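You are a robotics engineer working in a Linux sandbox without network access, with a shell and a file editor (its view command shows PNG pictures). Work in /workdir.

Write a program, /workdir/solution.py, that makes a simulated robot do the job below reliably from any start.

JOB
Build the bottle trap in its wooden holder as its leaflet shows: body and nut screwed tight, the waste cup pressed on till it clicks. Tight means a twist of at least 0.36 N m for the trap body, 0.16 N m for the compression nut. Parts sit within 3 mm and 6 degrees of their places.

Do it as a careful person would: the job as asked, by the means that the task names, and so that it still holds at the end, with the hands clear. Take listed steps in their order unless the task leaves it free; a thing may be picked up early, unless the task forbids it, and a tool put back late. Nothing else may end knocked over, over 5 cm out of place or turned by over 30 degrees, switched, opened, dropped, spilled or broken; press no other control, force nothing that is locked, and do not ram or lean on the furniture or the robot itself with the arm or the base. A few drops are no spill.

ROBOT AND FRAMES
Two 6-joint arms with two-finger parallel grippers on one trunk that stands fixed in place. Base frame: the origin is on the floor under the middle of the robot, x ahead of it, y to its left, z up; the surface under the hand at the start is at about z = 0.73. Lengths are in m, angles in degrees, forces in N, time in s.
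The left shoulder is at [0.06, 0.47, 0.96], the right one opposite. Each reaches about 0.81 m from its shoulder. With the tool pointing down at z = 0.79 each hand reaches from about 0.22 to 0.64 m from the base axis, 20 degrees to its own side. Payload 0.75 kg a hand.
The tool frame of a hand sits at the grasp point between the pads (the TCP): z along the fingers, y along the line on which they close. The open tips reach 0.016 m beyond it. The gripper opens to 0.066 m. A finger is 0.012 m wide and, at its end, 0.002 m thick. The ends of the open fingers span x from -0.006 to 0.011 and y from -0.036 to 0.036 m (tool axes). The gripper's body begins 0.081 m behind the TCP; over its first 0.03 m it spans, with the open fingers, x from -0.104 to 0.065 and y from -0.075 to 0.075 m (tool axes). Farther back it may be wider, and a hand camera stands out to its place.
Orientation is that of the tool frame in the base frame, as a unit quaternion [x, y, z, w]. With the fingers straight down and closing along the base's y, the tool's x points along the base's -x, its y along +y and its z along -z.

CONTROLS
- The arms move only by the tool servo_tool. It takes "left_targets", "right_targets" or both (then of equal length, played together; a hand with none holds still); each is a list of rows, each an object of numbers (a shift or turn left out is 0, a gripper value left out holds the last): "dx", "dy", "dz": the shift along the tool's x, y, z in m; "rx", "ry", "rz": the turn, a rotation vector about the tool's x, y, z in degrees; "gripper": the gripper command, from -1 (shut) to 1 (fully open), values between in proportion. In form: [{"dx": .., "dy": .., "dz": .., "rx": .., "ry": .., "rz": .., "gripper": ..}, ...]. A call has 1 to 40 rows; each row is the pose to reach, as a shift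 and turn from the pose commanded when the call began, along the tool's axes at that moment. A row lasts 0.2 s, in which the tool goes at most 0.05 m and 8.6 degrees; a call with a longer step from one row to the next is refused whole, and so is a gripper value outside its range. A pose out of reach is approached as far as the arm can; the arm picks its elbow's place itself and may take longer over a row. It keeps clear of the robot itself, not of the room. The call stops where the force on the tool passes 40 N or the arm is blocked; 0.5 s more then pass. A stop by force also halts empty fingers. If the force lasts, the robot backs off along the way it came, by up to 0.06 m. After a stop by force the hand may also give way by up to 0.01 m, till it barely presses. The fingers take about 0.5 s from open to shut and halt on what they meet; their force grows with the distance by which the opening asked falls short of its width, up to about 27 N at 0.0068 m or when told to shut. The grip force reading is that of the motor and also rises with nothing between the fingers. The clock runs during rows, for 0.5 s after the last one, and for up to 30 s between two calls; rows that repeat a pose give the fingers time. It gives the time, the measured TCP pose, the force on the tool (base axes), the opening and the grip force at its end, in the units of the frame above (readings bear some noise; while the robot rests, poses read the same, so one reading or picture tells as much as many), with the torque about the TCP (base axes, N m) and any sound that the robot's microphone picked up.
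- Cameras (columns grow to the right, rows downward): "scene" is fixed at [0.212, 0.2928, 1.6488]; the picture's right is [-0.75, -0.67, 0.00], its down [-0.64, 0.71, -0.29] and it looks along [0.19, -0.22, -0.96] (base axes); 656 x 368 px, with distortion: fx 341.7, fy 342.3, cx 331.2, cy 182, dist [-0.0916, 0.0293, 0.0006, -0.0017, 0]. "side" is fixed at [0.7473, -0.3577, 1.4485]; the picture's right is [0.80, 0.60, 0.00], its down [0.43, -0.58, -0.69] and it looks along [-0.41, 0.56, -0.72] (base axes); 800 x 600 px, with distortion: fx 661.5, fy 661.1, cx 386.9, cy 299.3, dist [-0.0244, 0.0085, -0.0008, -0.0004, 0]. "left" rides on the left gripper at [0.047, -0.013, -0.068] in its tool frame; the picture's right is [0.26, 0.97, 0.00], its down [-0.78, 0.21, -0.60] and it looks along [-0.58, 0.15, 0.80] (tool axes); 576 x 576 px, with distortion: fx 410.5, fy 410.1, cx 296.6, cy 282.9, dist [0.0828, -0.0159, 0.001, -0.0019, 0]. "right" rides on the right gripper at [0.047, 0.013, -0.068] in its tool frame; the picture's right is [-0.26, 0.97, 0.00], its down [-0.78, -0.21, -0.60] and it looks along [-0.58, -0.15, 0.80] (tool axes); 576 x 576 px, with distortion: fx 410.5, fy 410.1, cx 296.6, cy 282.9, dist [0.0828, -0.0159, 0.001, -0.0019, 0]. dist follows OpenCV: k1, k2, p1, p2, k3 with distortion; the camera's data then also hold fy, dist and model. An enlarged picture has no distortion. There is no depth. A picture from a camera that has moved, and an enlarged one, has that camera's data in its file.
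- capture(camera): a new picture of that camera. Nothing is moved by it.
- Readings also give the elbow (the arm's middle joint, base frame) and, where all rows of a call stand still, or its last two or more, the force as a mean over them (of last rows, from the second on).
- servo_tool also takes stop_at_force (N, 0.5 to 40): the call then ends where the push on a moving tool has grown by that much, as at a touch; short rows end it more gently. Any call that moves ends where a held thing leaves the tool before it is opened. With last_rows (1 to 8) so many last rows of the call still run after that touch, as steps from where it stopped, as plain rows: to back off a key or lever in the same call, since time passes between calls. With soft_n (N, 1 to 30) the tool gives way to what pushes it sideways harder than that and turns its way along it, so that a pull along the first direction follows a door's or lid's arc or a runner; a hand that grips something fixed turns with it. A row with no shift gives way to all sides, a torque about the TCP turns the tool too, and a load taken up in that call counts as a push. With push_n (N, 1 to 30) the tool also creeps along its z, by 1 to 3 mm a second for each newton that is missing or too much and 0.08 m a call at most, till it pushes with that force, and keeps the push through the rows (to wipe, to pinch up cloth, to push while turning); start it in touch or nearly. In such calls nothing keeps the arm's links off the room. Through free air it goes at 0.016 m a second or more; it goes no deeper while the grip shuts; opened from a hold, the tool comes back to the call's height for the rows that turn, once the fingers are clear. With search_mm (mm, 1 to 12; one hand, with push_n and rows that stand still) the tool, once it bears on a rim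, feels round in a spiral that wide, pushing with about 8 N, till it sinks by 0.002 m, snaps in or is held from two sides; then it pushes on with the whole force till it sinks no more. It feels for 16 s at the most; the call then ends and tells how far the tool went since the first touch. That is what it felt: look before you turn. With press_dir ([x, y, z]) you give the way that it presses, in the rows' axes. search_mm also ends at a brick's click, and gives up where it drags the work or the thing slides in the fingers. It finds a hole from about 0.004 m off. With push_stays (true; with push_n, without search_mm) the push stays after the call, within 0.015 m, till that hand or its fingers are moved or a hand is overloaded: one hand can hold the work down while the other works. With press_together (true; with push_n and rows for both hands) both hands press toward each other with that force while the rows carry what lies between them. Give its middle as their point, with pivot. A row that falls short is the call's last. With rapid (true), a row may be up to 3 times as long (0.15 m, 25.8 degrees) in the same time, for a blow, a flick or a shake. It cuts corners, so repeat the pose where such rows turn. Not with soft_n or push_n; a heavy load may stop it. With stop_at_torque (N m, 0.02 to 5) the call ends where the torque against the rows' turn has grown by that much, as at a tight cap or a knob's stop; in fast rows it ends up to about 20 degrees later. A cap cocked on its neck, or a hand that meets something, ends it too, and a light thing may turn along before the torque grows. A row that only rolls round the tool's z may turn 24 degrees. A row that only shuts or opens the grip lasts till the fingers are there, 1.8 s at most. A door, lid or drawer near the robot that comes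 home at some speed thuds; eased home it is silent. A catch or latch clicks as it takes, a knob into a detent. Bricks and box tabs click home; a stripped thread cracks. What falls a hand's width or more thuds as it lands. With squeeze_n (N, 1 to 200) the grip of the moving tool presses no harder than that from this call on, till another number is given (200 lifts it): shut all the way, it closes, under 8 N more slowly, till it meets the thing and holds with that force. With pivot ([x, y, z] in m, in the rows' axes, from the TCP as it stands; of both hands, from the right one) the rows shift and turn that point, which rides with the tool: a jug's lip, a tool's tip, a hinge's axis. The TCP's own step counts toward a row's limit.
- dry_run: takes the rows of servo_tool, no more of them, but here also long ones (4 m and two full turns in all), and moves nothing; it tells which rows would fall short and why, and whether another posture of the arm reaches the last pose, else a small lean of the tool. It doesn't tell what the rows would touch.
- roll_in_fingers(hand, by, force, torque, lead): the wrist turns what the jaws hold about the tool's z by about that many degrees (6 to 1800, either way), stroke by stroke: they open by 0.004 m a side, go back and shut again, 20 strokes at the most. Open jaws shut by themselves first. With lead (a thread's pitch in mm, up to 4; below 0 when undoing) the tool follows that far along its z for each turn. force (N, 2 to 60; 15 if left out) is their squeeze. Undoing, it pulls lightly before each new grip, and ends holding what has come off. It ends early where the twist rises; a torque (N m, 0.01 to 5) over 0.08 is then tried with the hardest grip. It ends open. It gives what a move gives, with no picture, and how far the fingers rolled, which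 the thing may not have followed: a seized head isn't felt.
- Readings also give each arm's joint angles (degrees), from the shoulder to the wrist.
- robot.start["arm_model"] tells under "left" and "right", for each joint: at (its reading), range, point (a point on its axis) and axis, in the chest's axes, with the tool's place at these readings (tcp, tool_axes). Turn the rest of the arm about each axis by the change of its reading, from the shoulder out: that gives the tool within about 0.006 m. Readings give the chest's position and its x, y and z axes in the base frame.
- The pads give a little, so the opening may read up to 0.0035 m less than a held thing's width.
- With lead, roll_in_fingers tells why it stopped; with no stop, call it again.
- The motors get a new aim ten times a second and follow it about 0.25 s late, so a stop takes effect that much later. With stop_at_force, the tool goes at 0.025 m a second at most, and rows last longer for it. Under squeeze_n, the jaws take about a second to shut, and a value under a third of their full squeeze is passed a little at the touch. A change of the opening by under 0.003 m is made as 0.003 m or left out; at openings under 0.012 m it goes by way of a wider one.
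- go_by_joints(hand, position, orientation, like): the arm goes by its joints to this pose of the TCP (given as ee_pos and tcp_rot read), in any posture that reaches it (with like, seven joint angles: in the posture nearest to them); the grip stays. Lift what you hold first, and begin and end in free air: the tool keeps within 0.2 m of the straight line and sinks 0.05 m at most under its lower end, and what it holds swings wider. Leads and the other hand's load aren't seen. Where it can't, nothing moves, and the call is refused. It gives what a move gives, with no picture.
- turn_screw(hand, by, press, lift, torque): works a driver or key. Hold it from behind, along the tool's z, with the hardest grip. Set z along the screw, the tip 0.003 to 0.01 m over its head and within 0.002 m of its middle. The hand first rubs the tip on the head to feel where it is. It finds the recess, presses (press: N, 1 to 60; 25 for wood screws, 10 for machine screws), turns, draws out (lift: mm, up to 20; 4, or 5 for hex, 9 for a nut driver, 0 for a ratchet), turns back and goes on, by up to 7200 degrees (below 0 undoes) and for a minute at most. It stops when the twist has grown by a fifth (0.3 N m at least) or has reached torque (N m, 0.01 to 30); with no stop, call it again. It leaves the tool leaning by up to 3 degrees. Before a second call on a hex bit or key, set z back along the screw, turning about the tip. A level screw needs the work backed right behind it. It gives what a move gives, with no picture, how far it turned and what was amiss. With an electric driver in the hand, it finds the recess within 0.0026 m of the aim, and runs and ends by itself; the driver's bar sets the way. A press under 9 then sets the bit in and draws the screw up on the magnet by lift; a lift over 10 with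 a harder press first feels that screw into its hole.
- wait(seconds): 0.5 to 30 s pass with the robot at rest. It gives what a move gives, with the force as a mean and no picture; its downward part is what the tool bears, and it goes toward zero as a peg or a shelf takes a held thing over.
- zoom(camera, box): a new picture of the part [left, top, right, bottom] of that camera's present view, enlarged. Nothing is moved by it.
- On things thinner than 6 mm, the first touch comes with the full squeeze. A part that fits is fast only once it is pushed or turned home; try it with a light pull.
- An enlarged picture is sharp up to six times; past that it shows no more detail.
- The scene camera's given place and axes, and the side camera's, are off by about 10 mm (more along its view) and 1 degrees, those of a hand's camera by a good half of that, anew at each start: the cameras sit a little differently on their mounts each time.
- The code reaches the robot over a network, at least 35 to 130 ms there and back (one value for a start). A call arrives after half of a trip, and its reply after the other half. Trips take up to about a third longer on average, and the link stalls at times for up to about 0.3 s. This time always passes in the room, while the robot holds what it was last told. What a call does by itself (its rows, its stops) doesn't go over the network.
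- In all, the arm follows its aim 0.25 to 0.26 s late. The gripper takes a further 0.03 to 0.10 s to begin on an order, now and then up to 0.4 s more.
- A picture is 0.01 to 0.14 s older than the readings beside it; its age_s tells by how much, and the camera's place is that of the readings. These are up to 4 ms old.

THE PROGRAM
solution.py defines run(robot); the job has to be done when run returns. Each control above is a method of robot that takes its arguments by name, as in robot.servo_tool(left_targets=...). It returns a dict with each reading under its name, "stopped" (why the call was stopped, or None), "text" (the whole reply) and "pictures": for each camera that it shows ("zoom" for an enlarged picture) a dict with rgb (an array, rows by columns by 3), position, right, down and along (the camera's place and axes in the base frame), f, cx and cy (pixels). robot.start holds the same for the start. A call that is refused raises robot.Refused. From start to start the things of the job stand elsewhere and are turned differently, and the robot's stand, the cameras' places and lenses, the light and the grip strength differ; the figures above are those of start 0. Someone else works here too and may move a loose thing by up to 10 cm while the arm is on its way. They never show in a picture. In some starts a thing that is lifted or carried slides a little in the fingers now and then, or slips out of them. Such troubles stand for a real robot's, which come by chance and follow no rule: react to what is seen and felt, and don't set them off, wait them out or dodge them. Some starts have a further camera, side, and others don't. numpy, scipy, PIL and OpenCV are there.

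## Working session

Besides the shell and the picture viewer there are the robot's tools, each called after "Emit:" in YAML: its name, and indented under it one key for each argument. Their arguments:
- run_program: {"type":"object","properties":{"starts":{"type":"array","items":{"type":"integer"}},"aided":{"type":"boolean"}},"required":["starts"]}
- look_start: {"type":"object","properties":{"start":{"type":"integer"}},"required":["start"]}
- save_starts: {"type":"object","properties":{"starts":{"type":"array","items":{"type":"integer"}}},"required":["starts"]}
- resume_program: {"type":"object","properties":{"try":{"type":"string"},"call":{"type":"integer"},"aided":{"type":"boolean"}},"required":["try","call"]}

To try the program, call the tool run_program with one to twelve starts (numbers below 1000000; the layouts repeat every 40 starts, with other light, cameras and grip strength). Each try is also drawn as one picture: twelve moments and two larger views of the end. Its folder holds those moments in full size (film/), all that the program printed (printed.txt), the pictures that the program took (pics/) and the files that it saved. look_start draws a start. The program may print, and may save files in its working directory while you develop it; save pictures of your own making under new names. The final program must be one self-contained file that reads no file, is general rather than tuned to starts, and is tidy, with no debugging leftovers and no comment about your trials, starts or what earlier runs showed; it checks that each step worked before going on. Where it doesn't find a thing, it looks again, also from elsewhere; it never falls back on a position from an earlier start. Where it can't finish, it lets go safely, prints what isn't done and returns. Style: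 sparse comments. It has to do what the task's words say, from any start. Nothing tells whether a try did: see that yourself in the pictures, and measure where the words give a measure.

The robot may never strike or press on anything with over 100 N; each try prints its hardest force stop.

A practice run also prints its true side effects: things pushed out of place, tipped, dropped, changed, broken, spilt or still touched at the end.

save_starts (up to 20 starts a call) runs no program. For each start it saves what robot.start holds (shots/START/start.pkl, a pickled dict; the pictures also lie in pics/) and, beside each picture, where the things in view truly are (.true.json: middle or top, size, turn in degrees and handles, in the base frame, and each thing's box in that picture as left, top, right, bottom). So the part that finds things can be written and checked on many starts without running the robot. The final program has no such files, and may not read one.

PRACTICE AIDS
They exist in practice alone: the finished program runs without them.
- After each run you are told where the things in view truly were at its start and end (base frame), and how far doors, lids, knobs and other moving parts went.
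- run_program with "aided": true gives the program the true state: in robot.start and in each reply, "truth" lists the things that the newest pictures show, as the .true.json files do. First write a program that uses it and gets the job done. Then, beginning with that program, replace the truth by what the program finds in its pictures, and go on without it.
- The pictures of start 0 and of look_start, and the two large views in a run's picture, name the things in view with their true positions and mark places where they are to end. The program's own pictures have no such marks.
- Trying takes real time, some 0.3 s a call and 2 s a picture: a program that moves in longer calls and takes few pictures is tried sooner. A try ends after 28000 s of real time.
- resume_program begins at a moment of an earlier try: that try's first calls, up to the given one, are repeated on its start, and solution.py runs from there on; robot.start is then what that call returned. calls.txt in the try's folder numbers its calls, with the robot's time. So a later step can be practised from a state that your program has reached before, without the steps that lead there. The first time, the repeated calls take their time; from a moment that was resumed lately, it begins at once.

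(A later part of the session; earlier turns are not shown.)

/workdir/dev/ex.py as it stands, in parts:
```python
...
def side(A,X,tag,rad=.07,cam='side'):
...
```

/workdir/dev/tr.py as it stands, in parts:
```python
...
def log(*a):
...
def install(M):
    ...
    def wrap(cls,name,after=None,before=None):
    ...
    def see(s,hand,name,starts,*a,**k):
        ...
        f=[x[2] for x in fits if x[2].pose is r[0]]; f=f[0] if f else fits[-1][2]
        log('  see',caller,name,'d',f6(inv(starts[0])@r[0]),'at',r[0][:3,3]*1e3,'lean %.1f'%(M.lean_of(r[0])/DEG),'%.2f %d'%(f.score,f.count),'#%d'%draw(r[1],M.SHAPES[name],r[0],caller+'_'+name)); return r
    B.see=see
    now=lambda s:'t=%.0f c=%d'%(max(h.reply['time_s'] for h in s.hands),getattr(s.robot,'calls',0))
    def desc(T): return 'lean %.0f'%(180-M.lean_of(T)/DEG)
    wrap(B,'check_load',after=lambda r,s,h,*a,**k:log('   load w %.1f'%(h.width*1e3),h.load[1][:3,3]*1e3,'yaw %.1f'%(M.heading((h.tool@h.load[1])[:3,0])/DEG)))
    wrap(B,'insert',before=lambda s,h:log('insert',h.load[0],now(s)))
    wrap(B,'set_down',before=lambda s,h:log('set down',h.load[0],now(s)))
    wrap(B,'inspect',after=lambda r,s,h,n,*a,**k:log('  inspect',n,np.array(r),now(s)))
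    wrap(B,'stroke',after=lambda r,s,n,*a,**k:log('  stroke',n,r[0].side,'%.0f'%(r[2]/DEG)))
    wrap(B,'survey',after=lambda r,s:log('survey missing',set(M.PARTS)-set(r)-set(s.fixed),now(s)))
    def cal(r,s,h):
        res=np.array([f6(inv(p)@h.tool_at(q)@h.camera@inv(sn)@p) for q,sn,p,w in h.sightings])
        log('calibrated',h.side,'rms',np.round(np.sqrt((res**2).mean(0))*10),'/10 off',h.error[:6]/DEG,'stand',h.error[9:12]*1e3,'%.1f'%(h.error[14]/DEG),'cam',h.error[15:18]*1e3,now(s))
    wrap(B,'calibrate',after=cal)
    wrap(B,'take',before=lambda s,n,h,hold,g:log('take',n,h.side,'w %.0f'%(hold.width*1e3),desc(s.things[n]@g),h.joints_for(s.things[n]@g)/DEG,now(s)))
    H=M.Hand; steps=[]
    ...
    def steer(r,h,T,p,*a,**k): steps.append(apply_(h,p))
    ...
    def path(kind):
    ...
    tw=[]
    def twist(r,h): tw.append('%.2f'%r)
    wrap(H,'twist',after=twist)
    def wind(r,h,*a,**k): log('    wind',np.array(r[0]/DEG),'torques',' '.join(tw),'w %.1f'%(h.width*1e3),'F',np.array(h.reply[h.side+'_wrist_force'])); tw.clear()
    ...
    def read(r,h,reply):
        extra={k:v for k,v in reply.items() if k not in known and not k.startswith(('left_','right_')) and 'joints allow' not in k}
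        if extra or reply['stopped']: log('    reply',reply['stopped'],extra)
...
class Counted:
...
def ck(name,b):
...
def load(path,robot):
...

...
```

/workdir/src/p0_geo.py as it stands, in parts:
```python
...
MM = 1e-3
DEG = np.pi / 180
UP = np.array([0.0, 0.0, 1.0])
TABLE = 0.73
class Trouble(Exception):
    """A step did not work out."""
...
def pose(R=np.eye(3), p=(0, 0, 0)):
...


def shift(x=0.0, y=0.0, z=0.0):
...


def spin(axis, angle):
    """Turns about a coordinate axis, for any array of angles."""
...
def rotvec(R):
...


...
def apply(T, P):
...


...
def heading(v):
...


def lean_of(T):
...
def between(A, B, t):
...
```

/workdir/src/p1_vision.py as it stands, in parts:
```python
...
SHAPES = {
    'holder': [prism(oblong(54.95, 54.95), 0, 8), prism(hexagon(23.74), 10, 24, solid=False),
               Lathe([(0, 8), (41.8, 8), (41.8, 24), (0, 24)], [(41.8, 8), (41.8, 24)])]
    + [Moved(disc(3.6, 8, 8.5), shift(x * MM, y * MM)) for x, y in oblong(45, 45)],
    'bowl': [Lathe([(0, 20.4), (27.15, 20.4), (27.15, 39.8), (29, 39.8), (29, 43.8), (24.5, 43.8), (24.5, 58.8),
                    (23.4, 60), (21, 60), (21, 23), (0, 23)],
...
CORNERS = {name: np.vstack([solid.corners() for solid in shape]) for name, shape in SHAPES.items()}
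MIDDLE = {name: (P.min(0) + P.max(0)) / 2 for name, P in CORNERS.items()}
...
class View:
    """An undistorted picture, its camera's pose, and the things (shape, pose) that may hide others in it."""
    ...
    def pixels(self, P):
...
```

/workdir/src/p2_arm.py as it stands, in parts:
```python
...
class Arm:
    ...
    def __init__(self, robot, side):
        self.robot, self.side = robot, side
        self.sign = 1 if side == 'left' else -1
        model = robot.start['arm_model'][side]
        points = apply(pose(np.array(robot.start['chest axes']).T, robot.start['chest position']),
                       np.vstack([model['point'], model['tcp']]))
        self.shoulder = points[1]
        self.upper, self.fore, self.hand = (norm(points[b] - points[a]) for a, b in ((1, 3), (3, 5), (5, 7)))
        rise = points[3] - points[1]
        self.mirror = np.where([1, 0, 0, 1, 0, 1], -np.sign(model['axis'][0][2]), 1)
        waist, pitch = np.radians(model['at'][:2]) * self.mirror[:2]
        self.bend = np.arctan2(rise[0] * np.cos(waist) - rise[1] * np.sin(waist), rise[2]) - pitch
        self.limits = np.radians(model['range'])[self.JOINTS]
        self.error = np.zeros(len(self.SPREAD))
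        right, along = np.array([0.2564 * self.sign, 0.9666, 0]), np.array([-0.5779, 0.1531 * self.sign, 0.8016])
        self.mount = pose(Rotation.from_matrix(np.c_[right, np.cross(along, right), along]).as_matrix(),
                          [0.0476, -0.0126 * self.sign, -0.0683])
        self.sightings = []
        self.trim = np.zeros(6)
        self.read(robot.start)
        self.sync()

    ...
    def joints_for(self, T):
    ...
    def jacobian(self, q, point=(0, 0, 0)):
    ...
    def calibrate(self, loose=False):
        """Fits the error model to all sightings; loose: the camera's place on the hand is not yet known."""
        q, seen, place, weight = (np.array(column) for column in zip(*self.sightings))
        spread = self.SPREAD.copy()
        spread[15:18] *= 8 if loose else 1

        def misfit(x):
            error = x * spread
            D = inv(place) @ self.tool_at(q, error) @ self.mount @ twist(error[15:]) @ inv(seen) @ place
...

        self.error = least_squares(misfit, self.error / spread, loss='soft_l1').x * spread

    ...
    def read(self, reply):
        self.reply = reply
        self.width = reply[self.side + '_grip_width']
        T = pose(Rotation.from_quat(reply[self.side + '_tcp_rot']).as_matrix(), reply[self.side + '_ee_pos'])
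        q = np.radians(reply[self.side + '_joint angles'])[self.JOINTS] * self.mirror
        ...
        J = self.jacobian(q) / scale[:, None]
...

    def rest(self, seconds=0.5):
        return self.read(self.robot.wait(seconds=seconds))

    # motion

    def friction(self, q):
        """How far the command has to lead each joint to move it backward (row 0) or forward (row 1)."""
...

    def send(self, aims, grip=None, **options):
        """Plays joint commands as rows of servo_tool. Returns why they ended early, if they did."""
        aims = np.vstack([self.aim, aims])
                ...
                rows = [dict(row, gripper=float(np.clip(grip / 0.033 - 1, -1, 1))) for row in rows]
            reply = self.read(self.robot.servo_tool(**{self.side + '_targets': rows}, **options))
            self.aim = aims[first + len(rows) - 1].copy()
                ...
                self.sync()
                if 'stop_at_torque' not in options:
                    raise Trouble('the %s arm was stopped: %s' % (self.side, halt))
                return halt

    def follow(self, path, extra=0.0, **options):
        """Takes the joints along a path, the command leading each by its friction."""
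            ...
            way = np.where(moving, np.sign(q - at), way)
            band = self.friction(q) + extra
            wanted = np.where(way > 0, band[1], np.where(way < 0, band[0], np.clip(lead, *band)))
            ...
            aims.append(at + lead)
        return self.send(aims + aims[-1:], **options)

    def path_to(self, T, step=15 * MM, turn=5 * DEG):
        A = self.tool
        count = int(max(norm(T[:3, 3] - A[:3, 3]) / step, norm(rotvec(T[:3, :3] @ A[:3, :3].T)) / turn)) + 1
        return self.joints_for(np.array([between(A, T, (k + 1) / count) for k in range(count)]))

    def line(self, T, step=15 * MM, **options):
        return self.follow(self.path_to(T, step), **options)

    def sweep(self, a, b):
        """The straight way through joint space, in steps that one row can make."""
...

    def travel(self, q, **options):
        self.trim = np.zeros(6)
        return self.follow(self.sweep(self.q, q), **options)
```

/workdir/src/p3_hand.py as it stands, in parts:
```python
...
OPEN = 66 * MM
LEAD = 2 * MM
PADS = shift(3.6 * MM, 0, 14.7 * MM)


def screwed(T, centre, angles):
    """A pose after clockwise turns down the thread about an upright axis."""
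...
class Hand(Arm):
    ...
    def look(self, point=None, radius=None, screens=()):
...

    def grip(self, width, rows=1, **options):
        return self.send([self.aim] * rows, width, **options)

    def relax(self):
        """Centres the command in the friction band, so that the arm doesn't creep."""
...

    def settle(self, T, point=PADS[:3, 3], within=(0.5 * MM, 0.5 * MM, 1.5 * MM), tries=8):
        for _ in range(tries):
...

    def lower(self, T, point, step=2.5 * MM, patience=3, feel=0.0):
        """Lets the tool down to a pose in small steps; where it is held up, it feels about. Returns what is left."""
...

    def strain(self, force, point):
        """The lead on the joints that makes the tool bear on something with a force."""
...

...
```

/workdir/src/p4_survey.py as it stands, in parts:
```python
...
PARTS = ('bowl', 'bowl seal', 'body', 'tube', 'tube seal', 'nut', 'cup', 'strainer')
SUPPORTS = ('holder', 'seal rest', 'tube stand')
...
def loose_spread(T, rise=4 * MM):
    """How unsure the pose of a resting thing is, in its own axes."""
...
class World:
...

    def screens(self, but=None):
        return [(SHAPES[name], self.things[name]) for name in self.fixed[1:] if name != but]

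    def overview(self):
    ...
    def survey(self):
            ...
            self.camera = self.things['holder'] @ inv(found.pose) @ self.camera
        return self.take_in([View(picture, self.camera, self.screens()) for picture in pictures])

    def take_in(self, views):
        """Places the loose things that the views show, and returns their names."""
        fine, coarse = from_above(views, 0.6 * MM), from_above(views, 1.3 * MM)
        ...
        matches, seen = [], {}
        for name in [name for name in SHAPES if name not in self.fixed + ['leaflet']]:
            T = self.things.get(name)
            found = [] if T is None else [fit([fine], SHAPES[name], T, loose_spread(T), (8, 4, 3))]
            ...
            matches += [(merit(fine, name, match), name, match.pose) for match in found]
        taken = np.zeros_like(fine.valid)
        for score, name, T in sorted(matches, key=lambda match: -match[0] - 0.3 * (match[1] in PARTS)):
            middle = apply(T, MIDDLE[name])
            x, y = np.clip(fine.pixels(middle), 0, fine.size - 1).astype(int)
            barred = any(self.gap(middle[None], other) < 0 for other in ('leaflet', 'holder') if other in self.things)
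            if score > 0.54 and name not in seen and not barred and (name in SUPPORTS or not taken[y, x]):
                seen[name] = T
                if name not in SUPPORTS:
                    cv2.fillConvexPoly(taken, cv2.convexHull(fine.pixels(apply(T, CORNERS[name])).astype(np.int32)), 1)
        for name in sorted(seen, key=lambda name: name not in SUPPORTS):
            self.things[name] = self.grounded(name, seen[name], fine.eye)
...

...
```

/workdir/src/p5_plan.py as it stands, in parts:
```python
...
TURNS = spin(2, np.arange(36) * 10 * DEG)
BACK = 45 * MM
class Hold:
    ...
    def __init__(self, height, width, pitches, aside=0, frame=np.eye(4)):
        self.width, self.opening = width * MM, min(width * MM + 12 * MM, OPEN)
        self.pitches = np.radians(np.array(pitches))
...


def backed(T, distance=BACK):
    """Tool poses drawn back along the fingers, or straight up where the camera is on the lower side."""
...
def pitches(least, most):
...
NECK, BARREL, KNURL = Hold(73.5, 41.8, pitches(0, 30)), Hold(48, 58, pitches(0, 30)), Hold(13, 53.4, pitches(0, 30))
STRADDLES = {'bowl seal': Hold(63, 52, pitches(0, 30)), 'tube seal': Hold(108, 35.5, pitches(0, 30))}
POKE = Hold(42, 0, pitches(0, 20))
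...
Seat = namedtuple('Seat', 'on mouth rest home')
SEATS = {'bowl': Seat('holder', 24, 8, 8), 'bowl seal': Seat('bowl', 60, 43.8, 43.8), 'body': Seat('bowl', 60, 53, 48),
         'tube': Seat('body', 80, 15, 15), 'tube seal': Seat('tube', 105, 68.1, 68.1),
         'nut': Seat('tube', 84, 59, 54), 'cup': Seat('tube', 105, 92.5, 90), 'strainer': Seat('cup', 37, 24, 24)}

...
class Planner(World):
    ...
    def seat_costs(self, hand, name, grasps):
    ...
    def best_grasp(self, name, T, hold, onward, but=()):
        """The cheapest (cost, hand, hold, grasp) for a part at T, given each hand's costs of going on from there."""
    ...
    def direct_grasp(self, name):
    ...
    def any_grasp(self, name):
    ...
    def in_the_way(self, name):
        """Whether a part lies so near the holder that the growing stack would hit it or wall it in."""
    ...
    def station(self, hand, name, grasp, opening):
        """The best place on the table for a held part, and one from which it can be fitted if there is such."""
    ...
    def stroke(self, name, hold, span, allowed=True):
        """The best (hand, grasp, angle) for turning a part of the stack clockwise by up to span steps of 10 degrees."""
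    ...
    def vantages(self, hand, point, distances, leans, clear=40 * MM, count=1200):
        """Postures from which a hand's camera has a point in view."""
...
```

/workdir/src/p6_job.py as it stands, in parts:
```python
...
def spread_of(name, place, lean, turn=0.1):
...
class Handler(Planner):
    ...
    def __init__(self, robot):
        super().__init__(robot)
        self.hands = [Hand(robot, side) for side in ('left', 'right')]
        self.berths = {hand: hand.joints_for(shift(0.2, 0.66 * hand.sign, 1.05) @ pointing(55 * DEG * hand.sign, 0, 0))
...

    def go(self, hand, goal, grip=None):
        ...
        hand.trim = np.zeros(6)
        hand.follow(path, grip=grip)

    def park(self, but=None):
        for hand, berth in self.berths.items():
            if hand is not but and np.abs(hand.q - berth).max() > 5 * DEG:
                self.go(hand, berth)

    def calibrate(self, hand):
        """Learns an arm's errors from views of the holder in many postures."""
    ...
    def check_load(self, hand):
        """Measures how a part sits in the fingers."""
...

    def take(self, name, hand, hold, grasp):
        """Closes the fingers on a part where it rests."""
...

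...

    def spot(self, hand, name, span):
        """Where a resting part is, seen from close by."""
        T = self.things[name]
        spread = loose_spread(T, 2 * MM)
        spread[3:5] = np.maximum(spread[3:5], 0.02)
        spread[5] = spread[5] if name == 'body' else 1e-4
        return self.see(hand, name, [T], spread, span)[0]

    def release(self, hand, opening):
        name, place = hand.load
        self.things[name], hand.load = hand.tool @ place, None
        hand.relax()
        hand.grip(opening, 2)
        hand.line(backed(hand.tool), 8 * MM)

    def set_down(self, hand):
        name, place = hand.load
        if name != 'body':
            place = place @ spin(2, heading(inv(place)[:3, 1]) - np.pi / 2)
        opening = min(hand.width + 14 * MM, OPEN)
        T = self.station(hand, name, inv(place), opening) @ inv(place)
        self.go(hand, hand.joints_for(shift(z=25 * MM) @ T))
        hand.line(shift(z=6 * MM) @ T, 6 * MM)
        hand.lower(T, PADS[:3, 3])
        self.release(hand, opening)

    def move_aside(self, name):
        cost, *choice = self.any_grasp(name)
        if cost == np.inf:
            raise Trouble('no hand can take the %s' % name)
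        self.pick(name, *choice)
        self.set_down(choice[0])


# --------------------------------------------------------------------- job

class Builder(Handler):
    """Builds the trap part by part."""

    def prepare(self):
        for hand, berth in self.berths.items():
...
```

View /workdir/v/a.png

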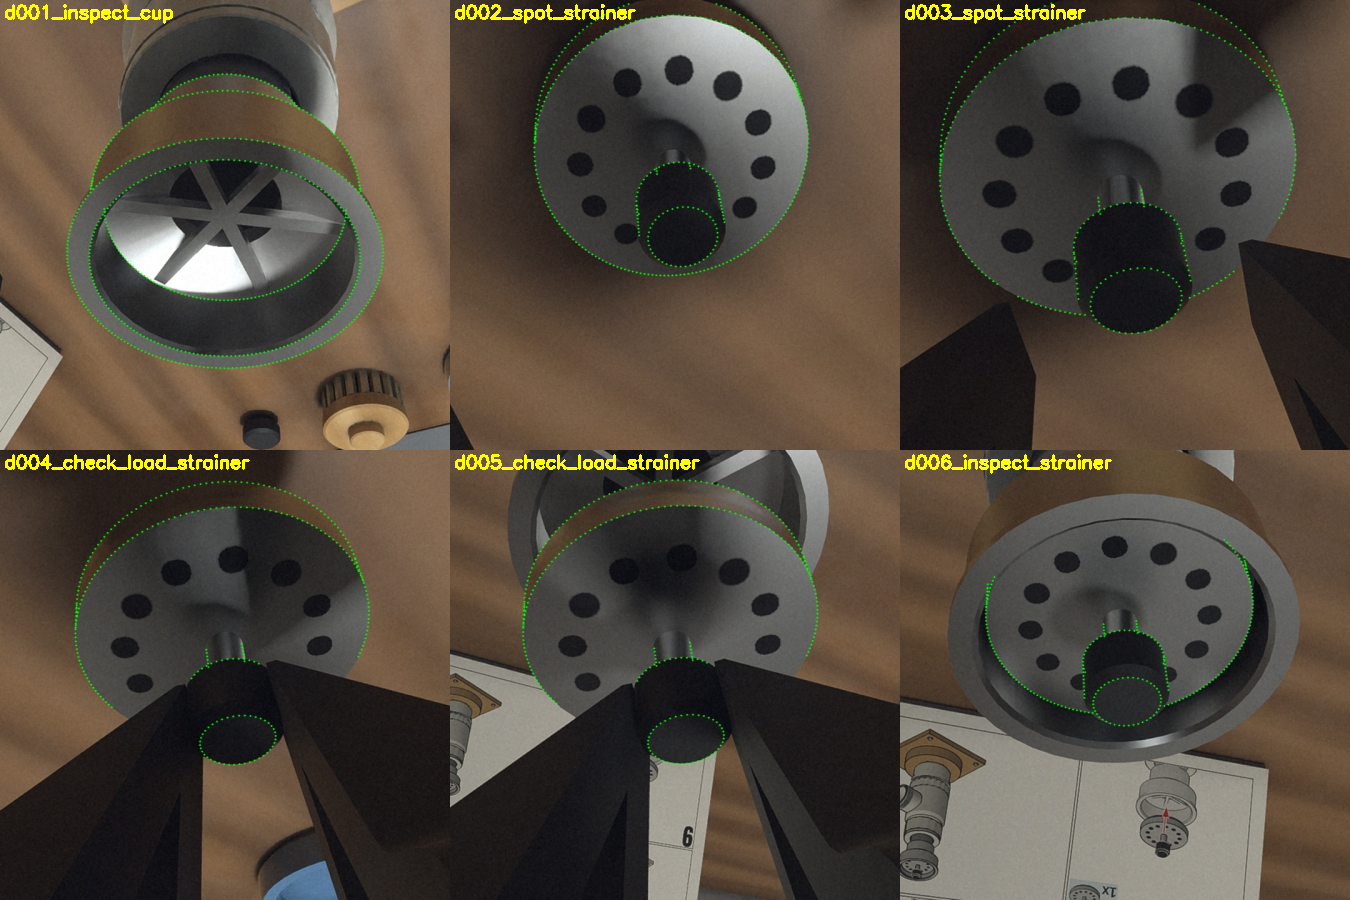

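```bash
cd /workdir; python - <<'E'
s=open('src/p2_arm.py').read()
s=s.replace("loss='soft_l1').x * spread","loss='soft_l1' if loose else 'cauchy').x * spread")
s=s.replace("        self.sightings = []\n        self.trim","        self.sightings, self.sounds = [], ''\n        self.trim")
s=s.replace("        self.reply = reply\n","        self.reply = reply\n        self.sounds += str(reply.get('heard', ''))\n")
s=s.replace('''    def rest(self, seconds=0.5):
        return self.read(self.robot.wait(seconds=seconds))

''','')
s=s.replace('''    def send(self, aims, grip=None, **options):
        """Plays joint commands as rows of servo_tool. Returns why they ended early, if they did."""''','''    def send(self, aims, grip=None):
        """Plays joint commands as rows of servo_tool."""''')
s=s.replace("**{self.side + '_targets': rows}, **options))","**{self.side + '_targets': rows}))")
s=s.replace('''                if 'stop_at_torque' not in options:
                    raise Trouble('the %s arm was stopped: %s' % (self.side, halt))
                return halt
''','''                raise Trouble('the %s arm was stopped: %s' % (self.side, halt))
''')
s=s.replace("def follow(self, path, extra=0.0, **options):","def follow(self, path, grip=None):").replace("self.friction(q) + extra","self.friction(q)")
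s=s.replace("return self.send(aims + aims[-1:], **options)","self.send(aims + aims[-1:], grip)")
s=s.replace('''    def path_to(self, T, step=15 * MM, turn=5 * DEG):
        A = self.tool
        count = int(max(norm(T[:3, 3] - A[:3, 3]) / step, norm(rotvec(T[:3, :3] @ A[:3, :3].T)) / turn)) + 1
        return self.joints_for(np.array([between(A, T, (k + 1) / count) for k in range(count)]))

    def line(self, T, step=15 * MM, **options):
        return self.follow(self.path_to(T, step), **options)
''','''    def line(self, T, step=15 * MM, grip=None):
        A = self.tool
        count = int(max(norm(T[:3, 3] - A[:3, 3]) / step, norm(rotvec(T[:3, :3] @ A[:3, :3].T)) / (5 * DEG))) + 1
        self.follow(self.joints_for(np.array([between(A, T, (k + 1) / count) for k in range(count)])), grip)
''')
s=s[:s.index("\n    def travel(")]
open('src/p2_arm.py','w').write(s)

s=open('src/p3_hand.py').read()
s=s.replace('''    def grip(self, width, rows=1, **options):
        return self.send([self.aim] * rows, width, **options)
''','''    def grip(self, width):
        self.relax()
        self.send([self.aim] * 2, width)
''')
a=s.index("    def settle("); b=s.index("    def lower(")
s=s[:a]+'''    def settle(self, T, point=TIPS, within=0.6 * MM, slack=2.5 * MM, tries=6):
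        """Centres a point of the tool over its place in a pose; its height is corrected only beyond some slack."""
        for _ in range(tries):
            miss = self.miss(T, point)
            off = abs(miss[2]) > slack
            if norm(miss[:2]) < within and not off:
                break
            self.steer(shift(z=np.clip(miss[2] - 0.4 * MM, -0.7 * slack, 0.4 * slack)) @ T, point, (1, 1, 0.5 * off))

'''+s[b:]
s=s.replace("def lower(self, T, point, step","def lower(self, T, point=TIPS, step")
s=s.replace("PADS = shift(3.6 * MM, 0, 14.7 * MM)\n","TIPS = np.array([3.6, 0, 14.7]) * MM\nPADS = shift(*TIPS)\n")
a=s.index("    def strain("); b=s.index("    def twist(")
s=s[:a]+'''    def bear_down(self, T, force):
        """Presses the fingertips down with a force, keeping them in line with a pose."""
        q = self.joints_for(shift(z=self.miss(T, TIPS)[2]) @ T)
        lead, band = -force * self.jacobian(q, TIPS)[2] / self.STIFFNESS, self.friction(q)
        lead += band.mean(0) + np.clip(lead / (0.3 * DEG), -1, 1) * (band[1] - band[0]) / 2
        self.send(np.linspace(self.aim, q + lead, 4)[[1, 2, 3, 3]])
        return norm(self.reply[self.side + '_wrist_force'])

'''+s[b:]
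open('src/p3_hand.py','w').write(s)

s=open('src/p4_survey.py').read()
s=s.replace('''    def screens(self, but=None):
        return [(SHAPES[name], self.things[name]) for name in self.fixed[1:] if name != but]
''','''    def stacked(self, name):
        """Whether a part is on the holder or on what has been built there."""
        return (name in PARTS and name in self.things
                and norm((apply(self.things[name], MIDDLE[name]) - self.things['holder'][:3, 3])[:2]) < 35 * MM)

    def screens(self):
        return [(SHAPES[name], self.things[name]) for name in PARTS if self.stacked(name)]
''')
s=s.replace('''        return self.take_in([View(picture, self.camera, self.screens()) for picture in pictures])

    def take_in(self, views):
        """Places the loose things that the views show, and returns their names."""''','''        return self.take_in([View(picture, self.camera, self.screens()) for picture in pictures],
                            [name for name in SHAPES if name not in ('holder', 'leaflet') and not self.stacked(name)])

    def take_in(self, views, names):
        """Places those of some loose things that the views show, and returns their names."""''')
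s=s.replace("        for name in [name for name in SHAPES if name not in self.fixed + ['leaflet']]:\n","        for name in names:\n")
s=s.replace('''        taken = np.zeros_like(fine.valid)
''','''        taken = np.zeros_like(fine.valid)

        def claim(name, T):
            if name not in SUPPORTS:
                cv2.fillConvexPoly(taken, cv2.convexHull(fine.pixels(apply(T, CORNERS[name])).astype(np.int32)), 1)

        for name in self.things.keys() - {'leaflet', *names}:
            if not self.stacked(name):
                claim(name, self.things[name])
''').replace('''                if name not in SUPPORTS:
                    cv2.fillConvexPoly(taken, cv2.convexHull(fine.pixels(apply(T, CORNERS[name])).astype(np.int32)), 1)
        for name in sorted(seen''','''                claim(name, T)
        for name in sorted(seen''')
open('src/p4_survey.py','w').write(s)

s=open('src/p5_plan.py').read()
s=s.replace("Seat('tube', 105, 92.5, 90)","Seat('tube', 105, 92.5, 90.5)").replace("Seat('cup', 37, 24, 24)","Seat('cup', 37, 23.5, 23.5)")
open('src/p5_plan.py','w').write(s)

s=open('src/p6_job.py').read()
s=s[:s.index("    def take(")]+'''    def spot(self, hand, name, span):
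        """Finds a resting part from close by; one that is gone is forgotten."""
        T = self.things.pop(name)
        spread = loose_spread(T, 2 * MM)
        spread[3:5] = np.maximum(spread[3:5], 0.02)
        spread[5] = spread[5] if name == 'body' else 1e-4
        try:
            self.things[name] = self.see(hand, name, [T], spread, span)[0]
        finally:
            if name in self.fixed or norm((T[:3, 3] - self.things['holder'][:3, 3])[:2]) < 20 * MM:
                self.things.setdefault(name, T)
        return self.things[name]

    def watch(self, point, distances=(0.13, 0.17), clear=20 * MM):
        """Brings a hand's camera to a place from which it sees a point, and returns that hand."""
        for hand in sorted(self.hands, key=lambda hand: norm(hand.tool[:3, 3] - point)):
            choice = self.vantages(hand, point, distances, (0, 40 * DEG), clear)
            if len(choice):
                self.go(hand, choice[norm((choice - hand.q) * [2, 2, 2, 1, 1, 0.5], axis=1).argmin()], OPEN)
                hand.relax()
                return hand
        raise Trouble('no camera can get a view')

    def locate(self, name):
        """Brings the places of the loose things up to date; the hands' cameras look for a part that is missing."""
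        self.park()
        self.survey()
        for aside in (0, 0.17, -0.17, 0.34, -0.34):
            for x in (0.36, 0.58):
                if name in self.things:
                    return
                with suppress(Trouble):
                    hand = self.watch(np.array([x, self.things['holder'][1, 3] + aside, TABLE]), (0.3, 0.36), 70 * MM)
                    self.take_in([hand.look(screens=self.screens())], [name])
        if name not in self.things:
            raise Trouble('the %s is nowhere to be seen' % name)

    def take(self, name, hand, hold, grasp):
        """Closes the fingers on a part where it rests."""
        self.go(hand, hand.joints_for(backed(self.things[name] @ grasp)), OPEN)
        for distance, span in ((15 * MM, 12 * MM), (10 * MM, 3 * MM)):
            hand.relax()
            T = self.spot(hand, name, span) @ grasp
            hand.line(backed(T, distance), grip=hold.opening)
        hand.settle(backed(T, 10 * MM), within=1.2 * MM)
        hand.line(backed(T, 3 * MM), 4 * MM)
        hand.lower(shift(z=0.8 * MM) @ T)
        hand.settle(T, within=1.3 * MM, slack=2 * MM, tries=3)
        hand.grip(0)
        if abs(hand.width - hold.width + 1.2 * MM) > min(4 * MM, hold.width / 2):
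            raise Trouble('the fingers missed the %s' % name)

    def pick(self, name, hand, hold, grasp):
        self.take(name, hand, hold, grasp)
        hand.load = name, inv(hand.tool) @ self.things.pop(name)
        hand.line(shift(z=BACK) @ hand.tool, 8 * MM)
        self.check_load(hand)

    def release(self, hand):
        if hand.load:
            self.things[hand.load[0]], hand.load = hand.tool @ hand.load[1], None
        hand.grip(min(hand.width + 14 * MM, OPEN))
        hand.line(backed(hand.tool), 8 * MM)

    def set_down(self, hand):
        name, place = hand.load
        if name != 'body':
            place = place @ spin(2, heading(inv(place)[:3, 1]) - np.pi / 2)
        T = self.station(hand, name, inv(place), min(hand.width + 14 * MM, OPEN)) @ inv(place)
        self.go(hand, hand.joints_for(shift(z=25 * MM) @ T))
        hand.line(shift(z=6 * MM) @ T, 6 * MM)
        hand.lower(T)
        self.release(hand)

    def move_aside(self, name):
        """Sets a part down in a better place, or else the nearest one that can be taken."""
        loose = [part for part in PARTS if part in self.things and part not in self.fixed]
        for part in sorted(loose, key=lambda part: norm(self.things[part][:3, 3] - self.things[name][:3, 3]))[:3]:
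            cost, hand, hold, grasp = self.any_grasp(part)
            if cost < np.inf:
                self.pick(part, hand, hold, grasp)
                return self.set_down(hand)
        raise Trouble('no hand can take the %s' % name)

    def let_go(self):
        """Frees the hands after a step that failed."""
        for hand in self.hands:
            if hand.load:
                hand.grip(0)
                if hand.width < 1.2 * MM:
                    hand.load = None
                else:
                    with suppress(Trouble):
                        hand.line(shift(z=20 * MM) @ hand.tool, 8 * MM)
                        self.check_load(hand)
                    self.set_down(hand)
            elif not self.parked(hand):
                with suppress(Trouble):
                    self.release(hand)


# --------------------------------------------------------------------- job

class Builder(Handler):
    """Builds the trap part by part."""

    def prepare(self):
        for hand, berth in self.berths.items():
            hand.follow(hand.sweep(hand.q, berth))
        self.survey()
        for hand in self.hands:
            self.calibrate(hand)

    def carry(self, name):
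        """Takes a part from where it rests and sets it on the stack."""
        for relay in range(5):
            self.locate(name)
            crowding = [part for part in PARTS[PARTS.index(name) + 1:]
                        if part in self.things and part not in self.cleared and self.in_the_way(part)]
            cost, hand, hold, grasp = self.direct_grasp(name)
            if cost < 14 + 10 * relay and not crowding:
                self.pick(name, hand, hold, grasp)
                self.insert(hand)
                return self.release(hand)
            self.move_aside((crowding or [name])[0])
            self.cleared += crowding[:1]
        raise Trouble('no hand can bring the %s to its seat' % name)

    def insert(self, hand):
        name, place = hand.load
        seat = SEATS[name]
        turns = TURNS[::6] if name == 'bowl' else TURNS
        cost = self.seat_costs(hand, name, turns @ inv(place))
        if cost.min() == np.inf:
            raise Trouble('the %s sits badly in the fingers' % name)

        def tool(height):
            T = self.seat(name, height) @ turns[cost.argmin()] @ inv(hand.load[1])
            return T, apply(hand.load[1], 21 * MM * UP * (name == 'nut'))

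        self.go(hand, hand.joints_for(tool(seat.mouth + 25)[0]))
        for attempt in range(5):
            self.check_load(hand)
            hand.line(tool(seat.mouth + 7)[0], 6 * MM)
            hand.settle(*tool(seat.mouth + 6))
            if name in STRADDLES:
                hand.lower(*tool(seat.mouth + 0.8), step=1.5 * MM)
                self.check_load(hand)
                if norm(hand.miss(*tool(seat.mouth))[:2]) < (0.8 + 0.1 * attempt) * MM:
                    return
            elif hand.lower(*tool(seat.mouth - 4), patience=9, feel=0.6 * MM) < 1.5 * MM:
                hand.lower(*tool(min(seat.rest + 5, seat.mouth - 4)), step=5 * MM, patience=6, feel=0.6 * MM)
                if hand.lower(*tool(seat.rest + 0.5)) < 2.5 * MM:
                    return
            hand.line(tool(seat.mouth + 15)[0], 6 * MM)
        raise Trouble('the %s does not go in' % name)

    def inspect(self, name):
        """Measures a part on the stack: its height and how far it is off the axis (mm), and its tilt (degrees)."""
        seat, T = SEATS[name], self.things[name]
        heights = np.arange(seat.home, seat.mouth + 4, 4)
        hand = self.watch(apply(T, MIDDLE[name]))
        del self.things[name]
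        starts = [T] + [shift(*self.seat(name, z)[:3, 3]) @ spin(2, heading(T[:3, 0])) for z in heights]
        T = self.things[name] = self.see(hand, name, starts, spread_of(name, 2, 4, 0.3), 3 * MM)[0]
        if name in ('bowl seal', 'tube seal', 'nut', 'strainer'):
            with suppress(Trouble):
                self.things[seat.on] = self.see(hand, seat.on, [self.things[seat.on]], spread_of(seat.on, 1, 1), MM)[0]
        T = inv(self.things[seat.on]) @ T
        return T[2, 3] / MM, norm(T[:2, 3]) / MM, lean_of(T) / DEG

    def started(self, name):
        """Whether a part has entered its seat."""
        if not self.stacked(name):
            return False
        seat, (height, aside, tilt) = SEATS[name], self.inspect(name)
        if name in STRADDLES:
            return aside < 2 or (height < seat.mouth - 4 and aside < 5)
        return height < seat.rest + 2.5 and aside < 3.5 and tilt < 6

    def home(self, name):
        height, aside, tilt = self.inspect(name)
        return abs(height - SEATS[name].home) < 2 and aside < 3 and tilt < 4

    def screw(self, name, hold, travel, step, torque, allowed=True):
        """Turns a part clockwise, stroke by stroke, till it resists with a torque. Returns the torque reached."""
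        hand, grasp, angle = self.stroke(name, hold, min(27, round(travel / (10 * DEG))), allowed)
        self.take(name, hand, hold, grasp)
        T, centre = self.things[name] @ grasp, self.things[name][:3, 3]
        while True:
            gone, reached = hand.wind(shift(z=-0.5 * MM) @ T, centre, angle, step, torque)
            self.things[name], travel = screwed(self.things[name], centre, gone), travel - gone
            if reached > torque or travel < 25 * DEG:
                self.release(hand)
                return reached
            hand.grip(hold.opening)
            T = shift(z=-LEAD * gone / (2 * np.pi)) @ T
            hand.follow(hand.joints_for(screwed(T, centre, np.r_[np.arange(gone, 0, -7 * DEG), 0])))
            hand.settle(T, within=MM, tries=4)
            hand.grip(0)

    def tighten(self, name):
        """Runs a part down its thread, then draws it up in small steps, the body by its wide barrel."""
        first, last, aim, enough = (NECK, BARREL, 0.58, 0.48) if name == 'body' else (KNURL, KNURL, 0.38, 0.3)
        if self.screw(name, first, 1100 * DEG, 15 * DEG, 0.25) < 0.25 or not self.home(name):
            raise Trouble('the %s does not run down its thread' % name)
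        beside_outlet = np.abs(last.poses[..., 0, 1]) < 0.4
        if self.screw(name, last, 30 * DEG, 2.5 * DEG, aim, beside_outlet | (name == 'nut')) < enough:
            raise Trouble('the %s is not tight' % name)

    def reach_onto(self, name, hold, but=()):
        """Sets the fingertips just over a part of the stack."""
        T = shift(*apply(self.things[name], hold.height * UP) - hold.height * UP)
        cost, hand, _, grasp = self.best_grasp(name, T, hold, [(hold.pitches[:, None] / (20 * DEG)) ** 2] * 2, but)
        if cost == np.inf:
            raise Trouble('no hand reaches the %s' % name)
        T = T @ grasp
        self.go(hand, hand.joints_for(shift(z=25 * MM) @ T), hold.width)
        hand.line(shift(z=5 * MM) @ T, 6 * MM)
        hand.settle(shift(z=4 * MM) @ T)
        return hand, T

    def slide_down(self, name):
        """Pushes a seal down its neck with a fingertip on either side."""
        seat, hold = SEATS[name], STRADDLES[name]
        hand, T = self.reach_onto(seat.on, hold, [name])
        depth = hold.height - (seat.home + 2) * MM - CORNERS[name][:, 2].max()
        if hand.lower(shift(z=-6 * MM) @ T, patience=6, feel=0.8 * MM) < 2 * MM:
            hand.lower(shift(z=-depth) @ T, step=4 * MM)
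        hand.grip(hand.width + 6 * MM)
        hand.line(shift(z=25 * MM) @ T, 8 * MM)

    def clicked(self):
        return any(word in hand.sounds for hand in self.hands for word in ('snap', 'click'))

    def press_cup(self):
        """Presses on the hub of the cup, harder and harder, till it clicks."""
        hand, T = self.reach_onto('cup', POKE)
        hand.lower(shift(z=-12 * MM) @ T, step=5 * MM)
        hand.lower(shift(z=-20 * MM) @ T, patience=2)
        for force in range(3, 30, 2):
            if hand.bear_down(T, force) > 33 or self.clicked():
                break
        hand.relax()
        hand.line(shift(z=25 * MM) @ T, 8 * MM)
        if not self.clicked():
            raise Trouble('the cup has not clicked')

    def fit_part(self, name):
        if not self.started(name):
            self.carry(name)
            if not self.started(name):
                raise Trouble('the %s has missed its seat' % name)
        if name in STRADDLES and not self.home(name):
            self.slide_down(name)
        elif name in ('body', 'nut'):
            self.tighten(name)
        elif name == 'cup' and not self.clicked():
            self.press_cup()
        if not self.home(name):
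            raise Trouble('the %s is not home' % name)
        self.fixed.append(name)
        for hand in self.hands:
            hand.sounds = ''

    def persist(self, tries, step, *args):
        """Tries a step till it works, freeing the hands after each failure."""
        for _ in range(tries):
            try:
                return step(*args) or True
            except (Trouble, self.robot.Refused) as trouble:
                print('Trouble:', trouble)
            for _ in range(3):
                with suppress(Trouble, self.robot.Refused):
                    self.let_go()
                    break
        return False


def run(robot):
    job = Builder(robot)
    if job.persist(3, job.prepare) and all(job.persist(8, job.fit_part, name) for name in PARTS):
        print('The trap is built.')
    else:
        print('Not fitted:', ', '.join(name for name in PARTS if name not in job.fixed))
    job.persist(2, job.park)
'''
s=s.replace('''            if hand is not but and np.abs(hand.q - berth).max() > 5 * DEG:
                self.go(hand, berth)
''','''            if hand is not but and not self.parked(hand):
                self.go(hand, berth)
''').replace('''    def park(self, but=None):''','''    def parked(self, hand):
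        return np.abs(hand.q - self.berths[hand]).max() < 5 * DEG

    def park(self, but=None):''').replace("        hand.follow(path, grip=grip)","        hand.follow(path, grip)")
s=s.replace("        self.hands = [Hand","        self.cleared = []\n        self.hands = [Hand")
open('src/p6_job.py','w').write(s)
s=open('src/p5_plan.py').read()
s=s.replace("self.width, self.opening = width * MM, min(width * MM + 12 * MM, OPEN)","self.height, self.width, self.opening = height * MM, width * MM, min(width * MM + 12 * MM, OPEN)")
open('src/p5_plan.py','w').write(s)
s=open('dev/tr.py').read()
s=s.replace("wrap(B,'inspect',after=lambda r,s,h,n,*a,**k:log('  inspect',n,np.array(r),now(s)))","wrap(B,'inspect',after=lambda r,s,n,*a,**k:log('  inspect',n,np.array(r),now(s)))\n    wrap(B,'fit_part',after=lambda r,s,n:ck(n,s))\n    wrap(B,'prepare',after=lambda r,s:ck('cal',s))\n    wrap(B,'let_go',before=lambda s:(ck('trouble%d'%s.robot.calls,s),log('let go',[h.load and h.load[0] for h in s.hands])))\n    wrap(B,'take_in',after=lambda r,s,v,names:len(names)==1 and log('  scout',r,now(s)))\n    wrap(M.Hand,'bear_down',after=lambda r,h,T,f:log('    bear',f,'%.1f'%r,h.miss(T,M.TIPS)*1e3))")
s=s.replace("extra={k:v for k,v in reply.items() if k not in known","extra={k:v for k,v in reply.items() if k not in known and not k.startswith(('stops so','stopped in'))")
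open('dev/tr.py','w').write(s)
E
cat > build.py <<'E'
import re,glob,sys
out=[]
for f in sorted(glob.glob('/workdir/src/p[0-9]_*.py')):
    s=re.sub(r'^from p\d_\w+ import \*\n','',open(f).read(),flags=re.M).strip('\n')
    out.append(s)
open(sys.argv[1] if len(sys.argv)>1 else '/workdir/solution.py','w').write('\n\n\n'.join(out)+'\n')
E
cat > dev/full.py <<'E'
import sys; sys.path[:0]=['/workdir/dev','/workdir/src']
import tr, p6_job as M
def run(robot):
    tr.install(M); M.run(tr.Counted(robot))
E
cat > L.sh <<'E'
#!/bin/bash
# short view of a run's log
for d in runs/$1*; do echo "== $d"; grep -v "^    \|^  see [sci]\|^   load\|^checkpoint\|^survey missing set()\|^  stroke\|^  mount\|^insert" $d/log.txt | cut -c1-${2:-150}; done
E
chmod +x L.sh; cp dev/full.py solution.py; cd src; python -c "import p6_job"
```

```text
(no output)
```

Emit:
run_program:
  starts: [0,2,3,4]

```text
start 0: the program ran to its end; ended at 1346 s after 905 calls; force stops 0; side effects: bt nut on the floor; picture: runs/049_start0/film.png
truly, at the start (base frame, m): trap bowl middle [0.604, 0.145, 0.76], turned -52.0 degrees; bowl seal middle [0.323, 0.187, 0.746], turned -105.0 degrees; inlet tube middle [0.454, -0.108, 0.782], turned 43.0 degrees; tube seal middle [0.302, 0.109, 0.747], turned -105.0 degrees; basket strainer middle [0.411, 0.327, 0.744], turned 158.0 degrees; trap body middle [0.558, 0.31, 0.756], turned 165.0 degrees; compression nut middle [0.421, 0.006, 0.742], turned 73.0 degrees; waste cup middle [0.334, -0.065, 0.749], turned 102.0 degrees; soap tank middle [0.31, 0.41, 0.753], turned -90.0 degrees; drip dish middle [0.395, 0.41, 0.738], turned -90.0 degrees; bristle head middle [0.49, 0.41, 0.749], turned -90.0 degrees; tube stand middle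 [0.525, -0.035, 0.747], turned -90.0 degrees; tank cap middle [0.565, 0.41, 0.739], turned -90.0 degrees; seal rest middle [0.314, 0.153, 0.737], turned -15.0 degrees
truly, at the end (base frame, m): trap bowl middle [0.435, 0.09, 0.768], turned -33.0 degrees; bowl seal middle [0.434, 0.09, 0.784], turned -10.0 degrees; inlet tube middle [0.434, 0.09, 0.853], turned 142.0 degrees; tube seal middle [0.434, 0.089, 0.872], turned 24.0 degrees; basket strainer middle [0.411, 0.327, 0.744], turned 158.0 degrees; trap body middle [0.439, 0.079, 0.826], turned -71.0 degrees; compression nut middle [0.039, -0.833, 0.012], turned 90.0 degrees; waste cup middle [0.334, -0.065, 0.749], turned 102.0 degrees; plate divider middle [0.375, -0.48, 0.778], turned -90.0 degrees; green tea towel middle [0.401, 0.759, 0.754], its own corners [[0.395, 0.777, 0.733], [0.489, 0.649, 0.745], [0.32, 0.684, 0.733], [0.361, 0.892, 0.733]], 23% lying open; plate divider middle [0.415, -0.48, 0.778], turned -90.0 degrees; soap tank middle [0.31, 0.41, 0.753], turned -90.0 degrees; plate divider middle [0.455, -0.48, 0.778], turned -90.0 degrees; plate divider middle [0.495, -0.48, 0.778], turned -90.0 degrees; divider block middle [0.455, -0.48, 0.741], turned -90.0 degrees; drip dish middle [0.395, 0.41, 0.738], turned -90.0 degrees
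Trouble: no clear way for the right arm
Trouble: the nut is nowhere to be seen
Trouble: the nut is nowhere to be seen
Trouble: the nut is nowhere to be seen
Trouble: the nut is nowhere to be seen
Trouble: the nut is nowhere to be seen
Trouble: the nut is nowhere to be seen
Trouble: the nut is nowhere to be seen
Not fitted: nut, cup, strainer

start 2: the program ran to its end; ended at 1449 s after 951 calls; force stops 0; side effects: none; picture: runs/049_start2/film.png
truly, at the start (base frame, m): trap bowl middle [0.469, 0.104, 0.76], turned -84.0 degrees; bowl seal middle [0.312, -0.067, 0.746], turned -117.0 degrees; inlet tube middle [0.26, -0.242, 0.782], turned -134.0 degrees; tube seal middle [0.276, -0.138, 0.747], turned -117.0 degrees; basket strainer middle [0.376, 0.105, 0.744], turned -47.0 degrees; trap body middle [0.602, 0.01, 0.756], turned -52.0 degrees; compression nut middle [0.619, -0.271, 0.742], turned 116.0 degrees; waste cup middle [0.511, -0.13, 0.749], turned -3.0 degrees; soap tank middle [0.31, 0.21, 0.753], turned -90.0 degrees; drip dish middle [0.395, 0.21, 0.738], turned -90.0 degrees; seal rest middle [0.296, -0.098, 0.737], turned -27.0 degrees; bristle head middle [0.49, 0.21, 0.749], turned -90.0 degrees; tube stand middle [0.525, -0.235, 0.747], turned -90.0 degrees; tank cap middle [0.565, 0.21, 0.739], turned -90.0 degrees
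truly, at the end (base frame, m): trap bowl middle [0.435, -0.11, 0.768], turned 147.0 degrees; bowl seal middle [0.435, -0.11, 0.784], turned 179.0 degrees; inlet tube middle [0.434, -0.111, 0.853], turned -58.0 degrees; tube seal middle [0.435, -0.111, 0.872], turned 170.0 degrees; basket strainer middle [0.434, -0.111, 0.929], turned -82.0 degrees; trap body middle [0.425, -0.105, 0.826], turned 155.0 degrees; compression nut middle [0.435, -0.11, 0.867], turned -36.0 degrees; waste cup middle [0.434, -0.111, 0.911], turned 12.0 degrees; plate divider middle [0.375, -0.68, 0.778], turned -90.0 degrees; plate divider middle [0.415, -0.68, 0.778], turned -90.0 degrees; plate divider middle [0.455, -0.68, 0.778], turned -90.0 degrees; green tea towel middle [0.401, 0.559, 0.754], its own corners [[0.395, 0.577, 0.733], [0.488, 0.449, 0.745], [0.32, 0.485, 0.733], [0.36, 0.693, 0.733]], 23% lying open; plate divider middle [0.495, -0.68, 0.778], turned -90.0 degrees; divider block middle [0.455, -0.68, 0.741], turned -90.0 degrees; plate divider middle [0.535, -0.68, 0.778], turned -90.0 degrees
Trouble: the left arm was stopped: left hand out of reach, approached as far as the arm can
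Trouble: the left arm was stopped: left hand out of reach, approached as far as the arm can
Trouble: the body is not where it was
Trouble: the body is not where it was
The trap is built.

start 3: the program ran to its end; ended at 584 s after 389 calls; force stops 0; side effects: none; picture: runs/049_start3/film.png
truly, at the start (base frame, m): trap bowl middle [0.582, 0.186, 0.76], turned 3.0 degrees; bowl seal middle [0.312, -0.036, 0.746], turned -84.0 degrees; inlet tube middle [0.368, -0.077, 0.753], turned 93.0 degrees; tube seal middle [0.321, -0.116, 0.747], turned -84.0 degrees; basket strainer middle [0.397, 0.053, 0.744], turned -53.0 degrees; trap body middle [0.656, -0.016, 0.756], turned 50.0 degrees; compression nut middle [0.672, -0.255, 0.742], turned -95.0 degrees; waste cup middle [0.669, -0.127, 0.749], turned -128.0 degrees; soap tank middle [0.36, 0.26, 0.753], turned -90.0 degrees; seal rest middle [0.316, -0.071, 0.737], turned 6.0 degrees; drip dish middle [0.445, 0.26, 0.738], turned -90.0 degrees; bristle head middle [0.54, 0.26, 0.749], turned -90.0 degrees; tank cap middle [0.615, 0.26, 0.739], turned -90.0 degrees; tube stand middle [0.575, -0.185, 0.747], turned -90.0 degrees
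truly, at the end (base frame, m): trap bowl middle [0.485, -0.059, 0.768], turned -90.0 degrees; bowl seal middle [0.485, -0.059, 0.784], turned 123.0 degrees; inlet tube middle [0.369, -0.077, 0.753], turned 93.0 degrees; tube seal middle [0.321, -0.116, 0.747], turned -84.0 degrees; basket strainer middle [0.397, 0.053, 0.744], turned -53.0 degrees; trap body middle [0.272, 0.137, 0.756], turned -61.0 degrees; compression nut middle [0.672, -0.255, 0.742], turned -95.0 degrees; waste cup middle [0.669, -0.127, 0.749], turned -128.0 degrees; plate divider middle [0.425, -0.63, 0.778], turned -90.0 degrees; plate divider middle [0.465, -0.63, 0.778], turned -90.0 degrees; green tea towel middle [0.451, 0.609, 0.754], its own corners [[0.445, 0.627, 0.733], [0.539, 0.499, 0.745], [0.37, 0.534, 0.733], [0.411, 0.742, 0.733]], 23% lying open; plate divider middle [0.505, -0.63, 0.778], turned -90.0 degrees; divider block middle [0.505, -0.63, 0.741], turned -90.0 degrees; plate divider middle [0.545, -0.63, 0.778], turned -90.0 degrees
Trouble: the left arm was stopped: left hand out of reach, approached as far as the arm can
Trouble: the left arm was stopped: left hand out of reach, approached as far as the arm can
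Trouble: the left arm was stopped: left hand out of reach, approached as far as the arm can
Trouble: the left arm was stopped: left hand out of reach, approached as far as the arm can
Trouble: the left arm was stopped: left hand out of reach, approached as far as the arm can
Trouble: the left arm was stopped: left hand out of reach, approached as far as the arm can
Trouble: the left arm was stopped: left hand out of reach, approached as far as the arm can
Trouble: the left arm was stopped: left hand out of reach, approached as far as the arm can
Not fitted: body, tube, tube seal, nut, cup, strainer

start 4: the program ran to its end; ended at 1248 s after 830 calls; force stops 0; side effects: none; picture: runs/049_start4/film.png
truly, at the start (base frame, m): trap bowl middle [0.543, 0.033, 0.76], turned 93.0 degrees; bowl seal middle [0.293, -0.117, 0.746], turned -83.0 degrees; inlet tube middle [0.61, -0.193, 0.782], turned 75.0 degrees; tube seal middle [0.304, -0.196, 0.747], turned -83.0 degrees; basket strainer middle [0.293, 0.056, 0.744], turned 17.0 degrees; trap body middle [0.431, 0.031, 0.756], turned -147.0 degrees; compression nut middle [0.583, -0.073, 0.742], turned -20.0 degrees; waste cup middle [0.41, -0.293, 0.749], turned 24.0 degrees; soap tank middle [0.31, 0.21, 0.753], turned -90.0 degrees; drip dish middle [0.395, 0.21, 0.738], turned -90.0 degrees; bristle head middle [0.49, 0.21, 0.749], turned -90.0 degrees; seal rest middle [0.298, -0.151, 0.737], turned 7.0 degrees; tank cap middle [0.565, 0.21, 0.739], turned -90.0 degrees
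truly, at the end (base frame, m): trap bowl middle [0.435, -0.11, 0.768], turned 147.0 degrees; bowl seal middle [0.435, -0.111, 0.784], turned -167.0 degrees; inlet tube middle [0.434, -0.111, 0.853], turned 87.0 degrees; tube seal middle [0.435, -0.111, 0.872], turned -35.0 degrees; basket strainer middle [0.435, -0.111, 0.929], turned -8.0 degrees; trap body middle [0.424, -0.113, 0.826], turned -163.0 degrees; compression nut middle [0.435, -0.11, 0.867], turned -167.0 degrees; waste cup middle [0.434, -0.111, 0.911], turned 9.0 degrees; plate divider middle [0.375, -0.68, 0.778], turned -90.0 degrees; plate divider middle [0.415, -0.68, 0.778], turned -90.0 degrees; plate divider middle [0.455, -0.68, 0.778], turned -90.0 degrees; green tea towel middle [0.401, 0.559, 0.754], its own corners [[0.395, 0.577, 0.733], [0.489, 0.449, 0.745], [0.32, 0.484, 0.733], [0.361, 0.692, 0.733]], 23% lying open; plate divider middle [0.495, -0.68, 0.778], turned -90.0 degrees; divider block middle [0.455, -0.68, 0.741], turned -90.0 degrees; plate divider middle [0.535, -0.68, 0.778], turned -90.0 degrees
The trap is built.
```

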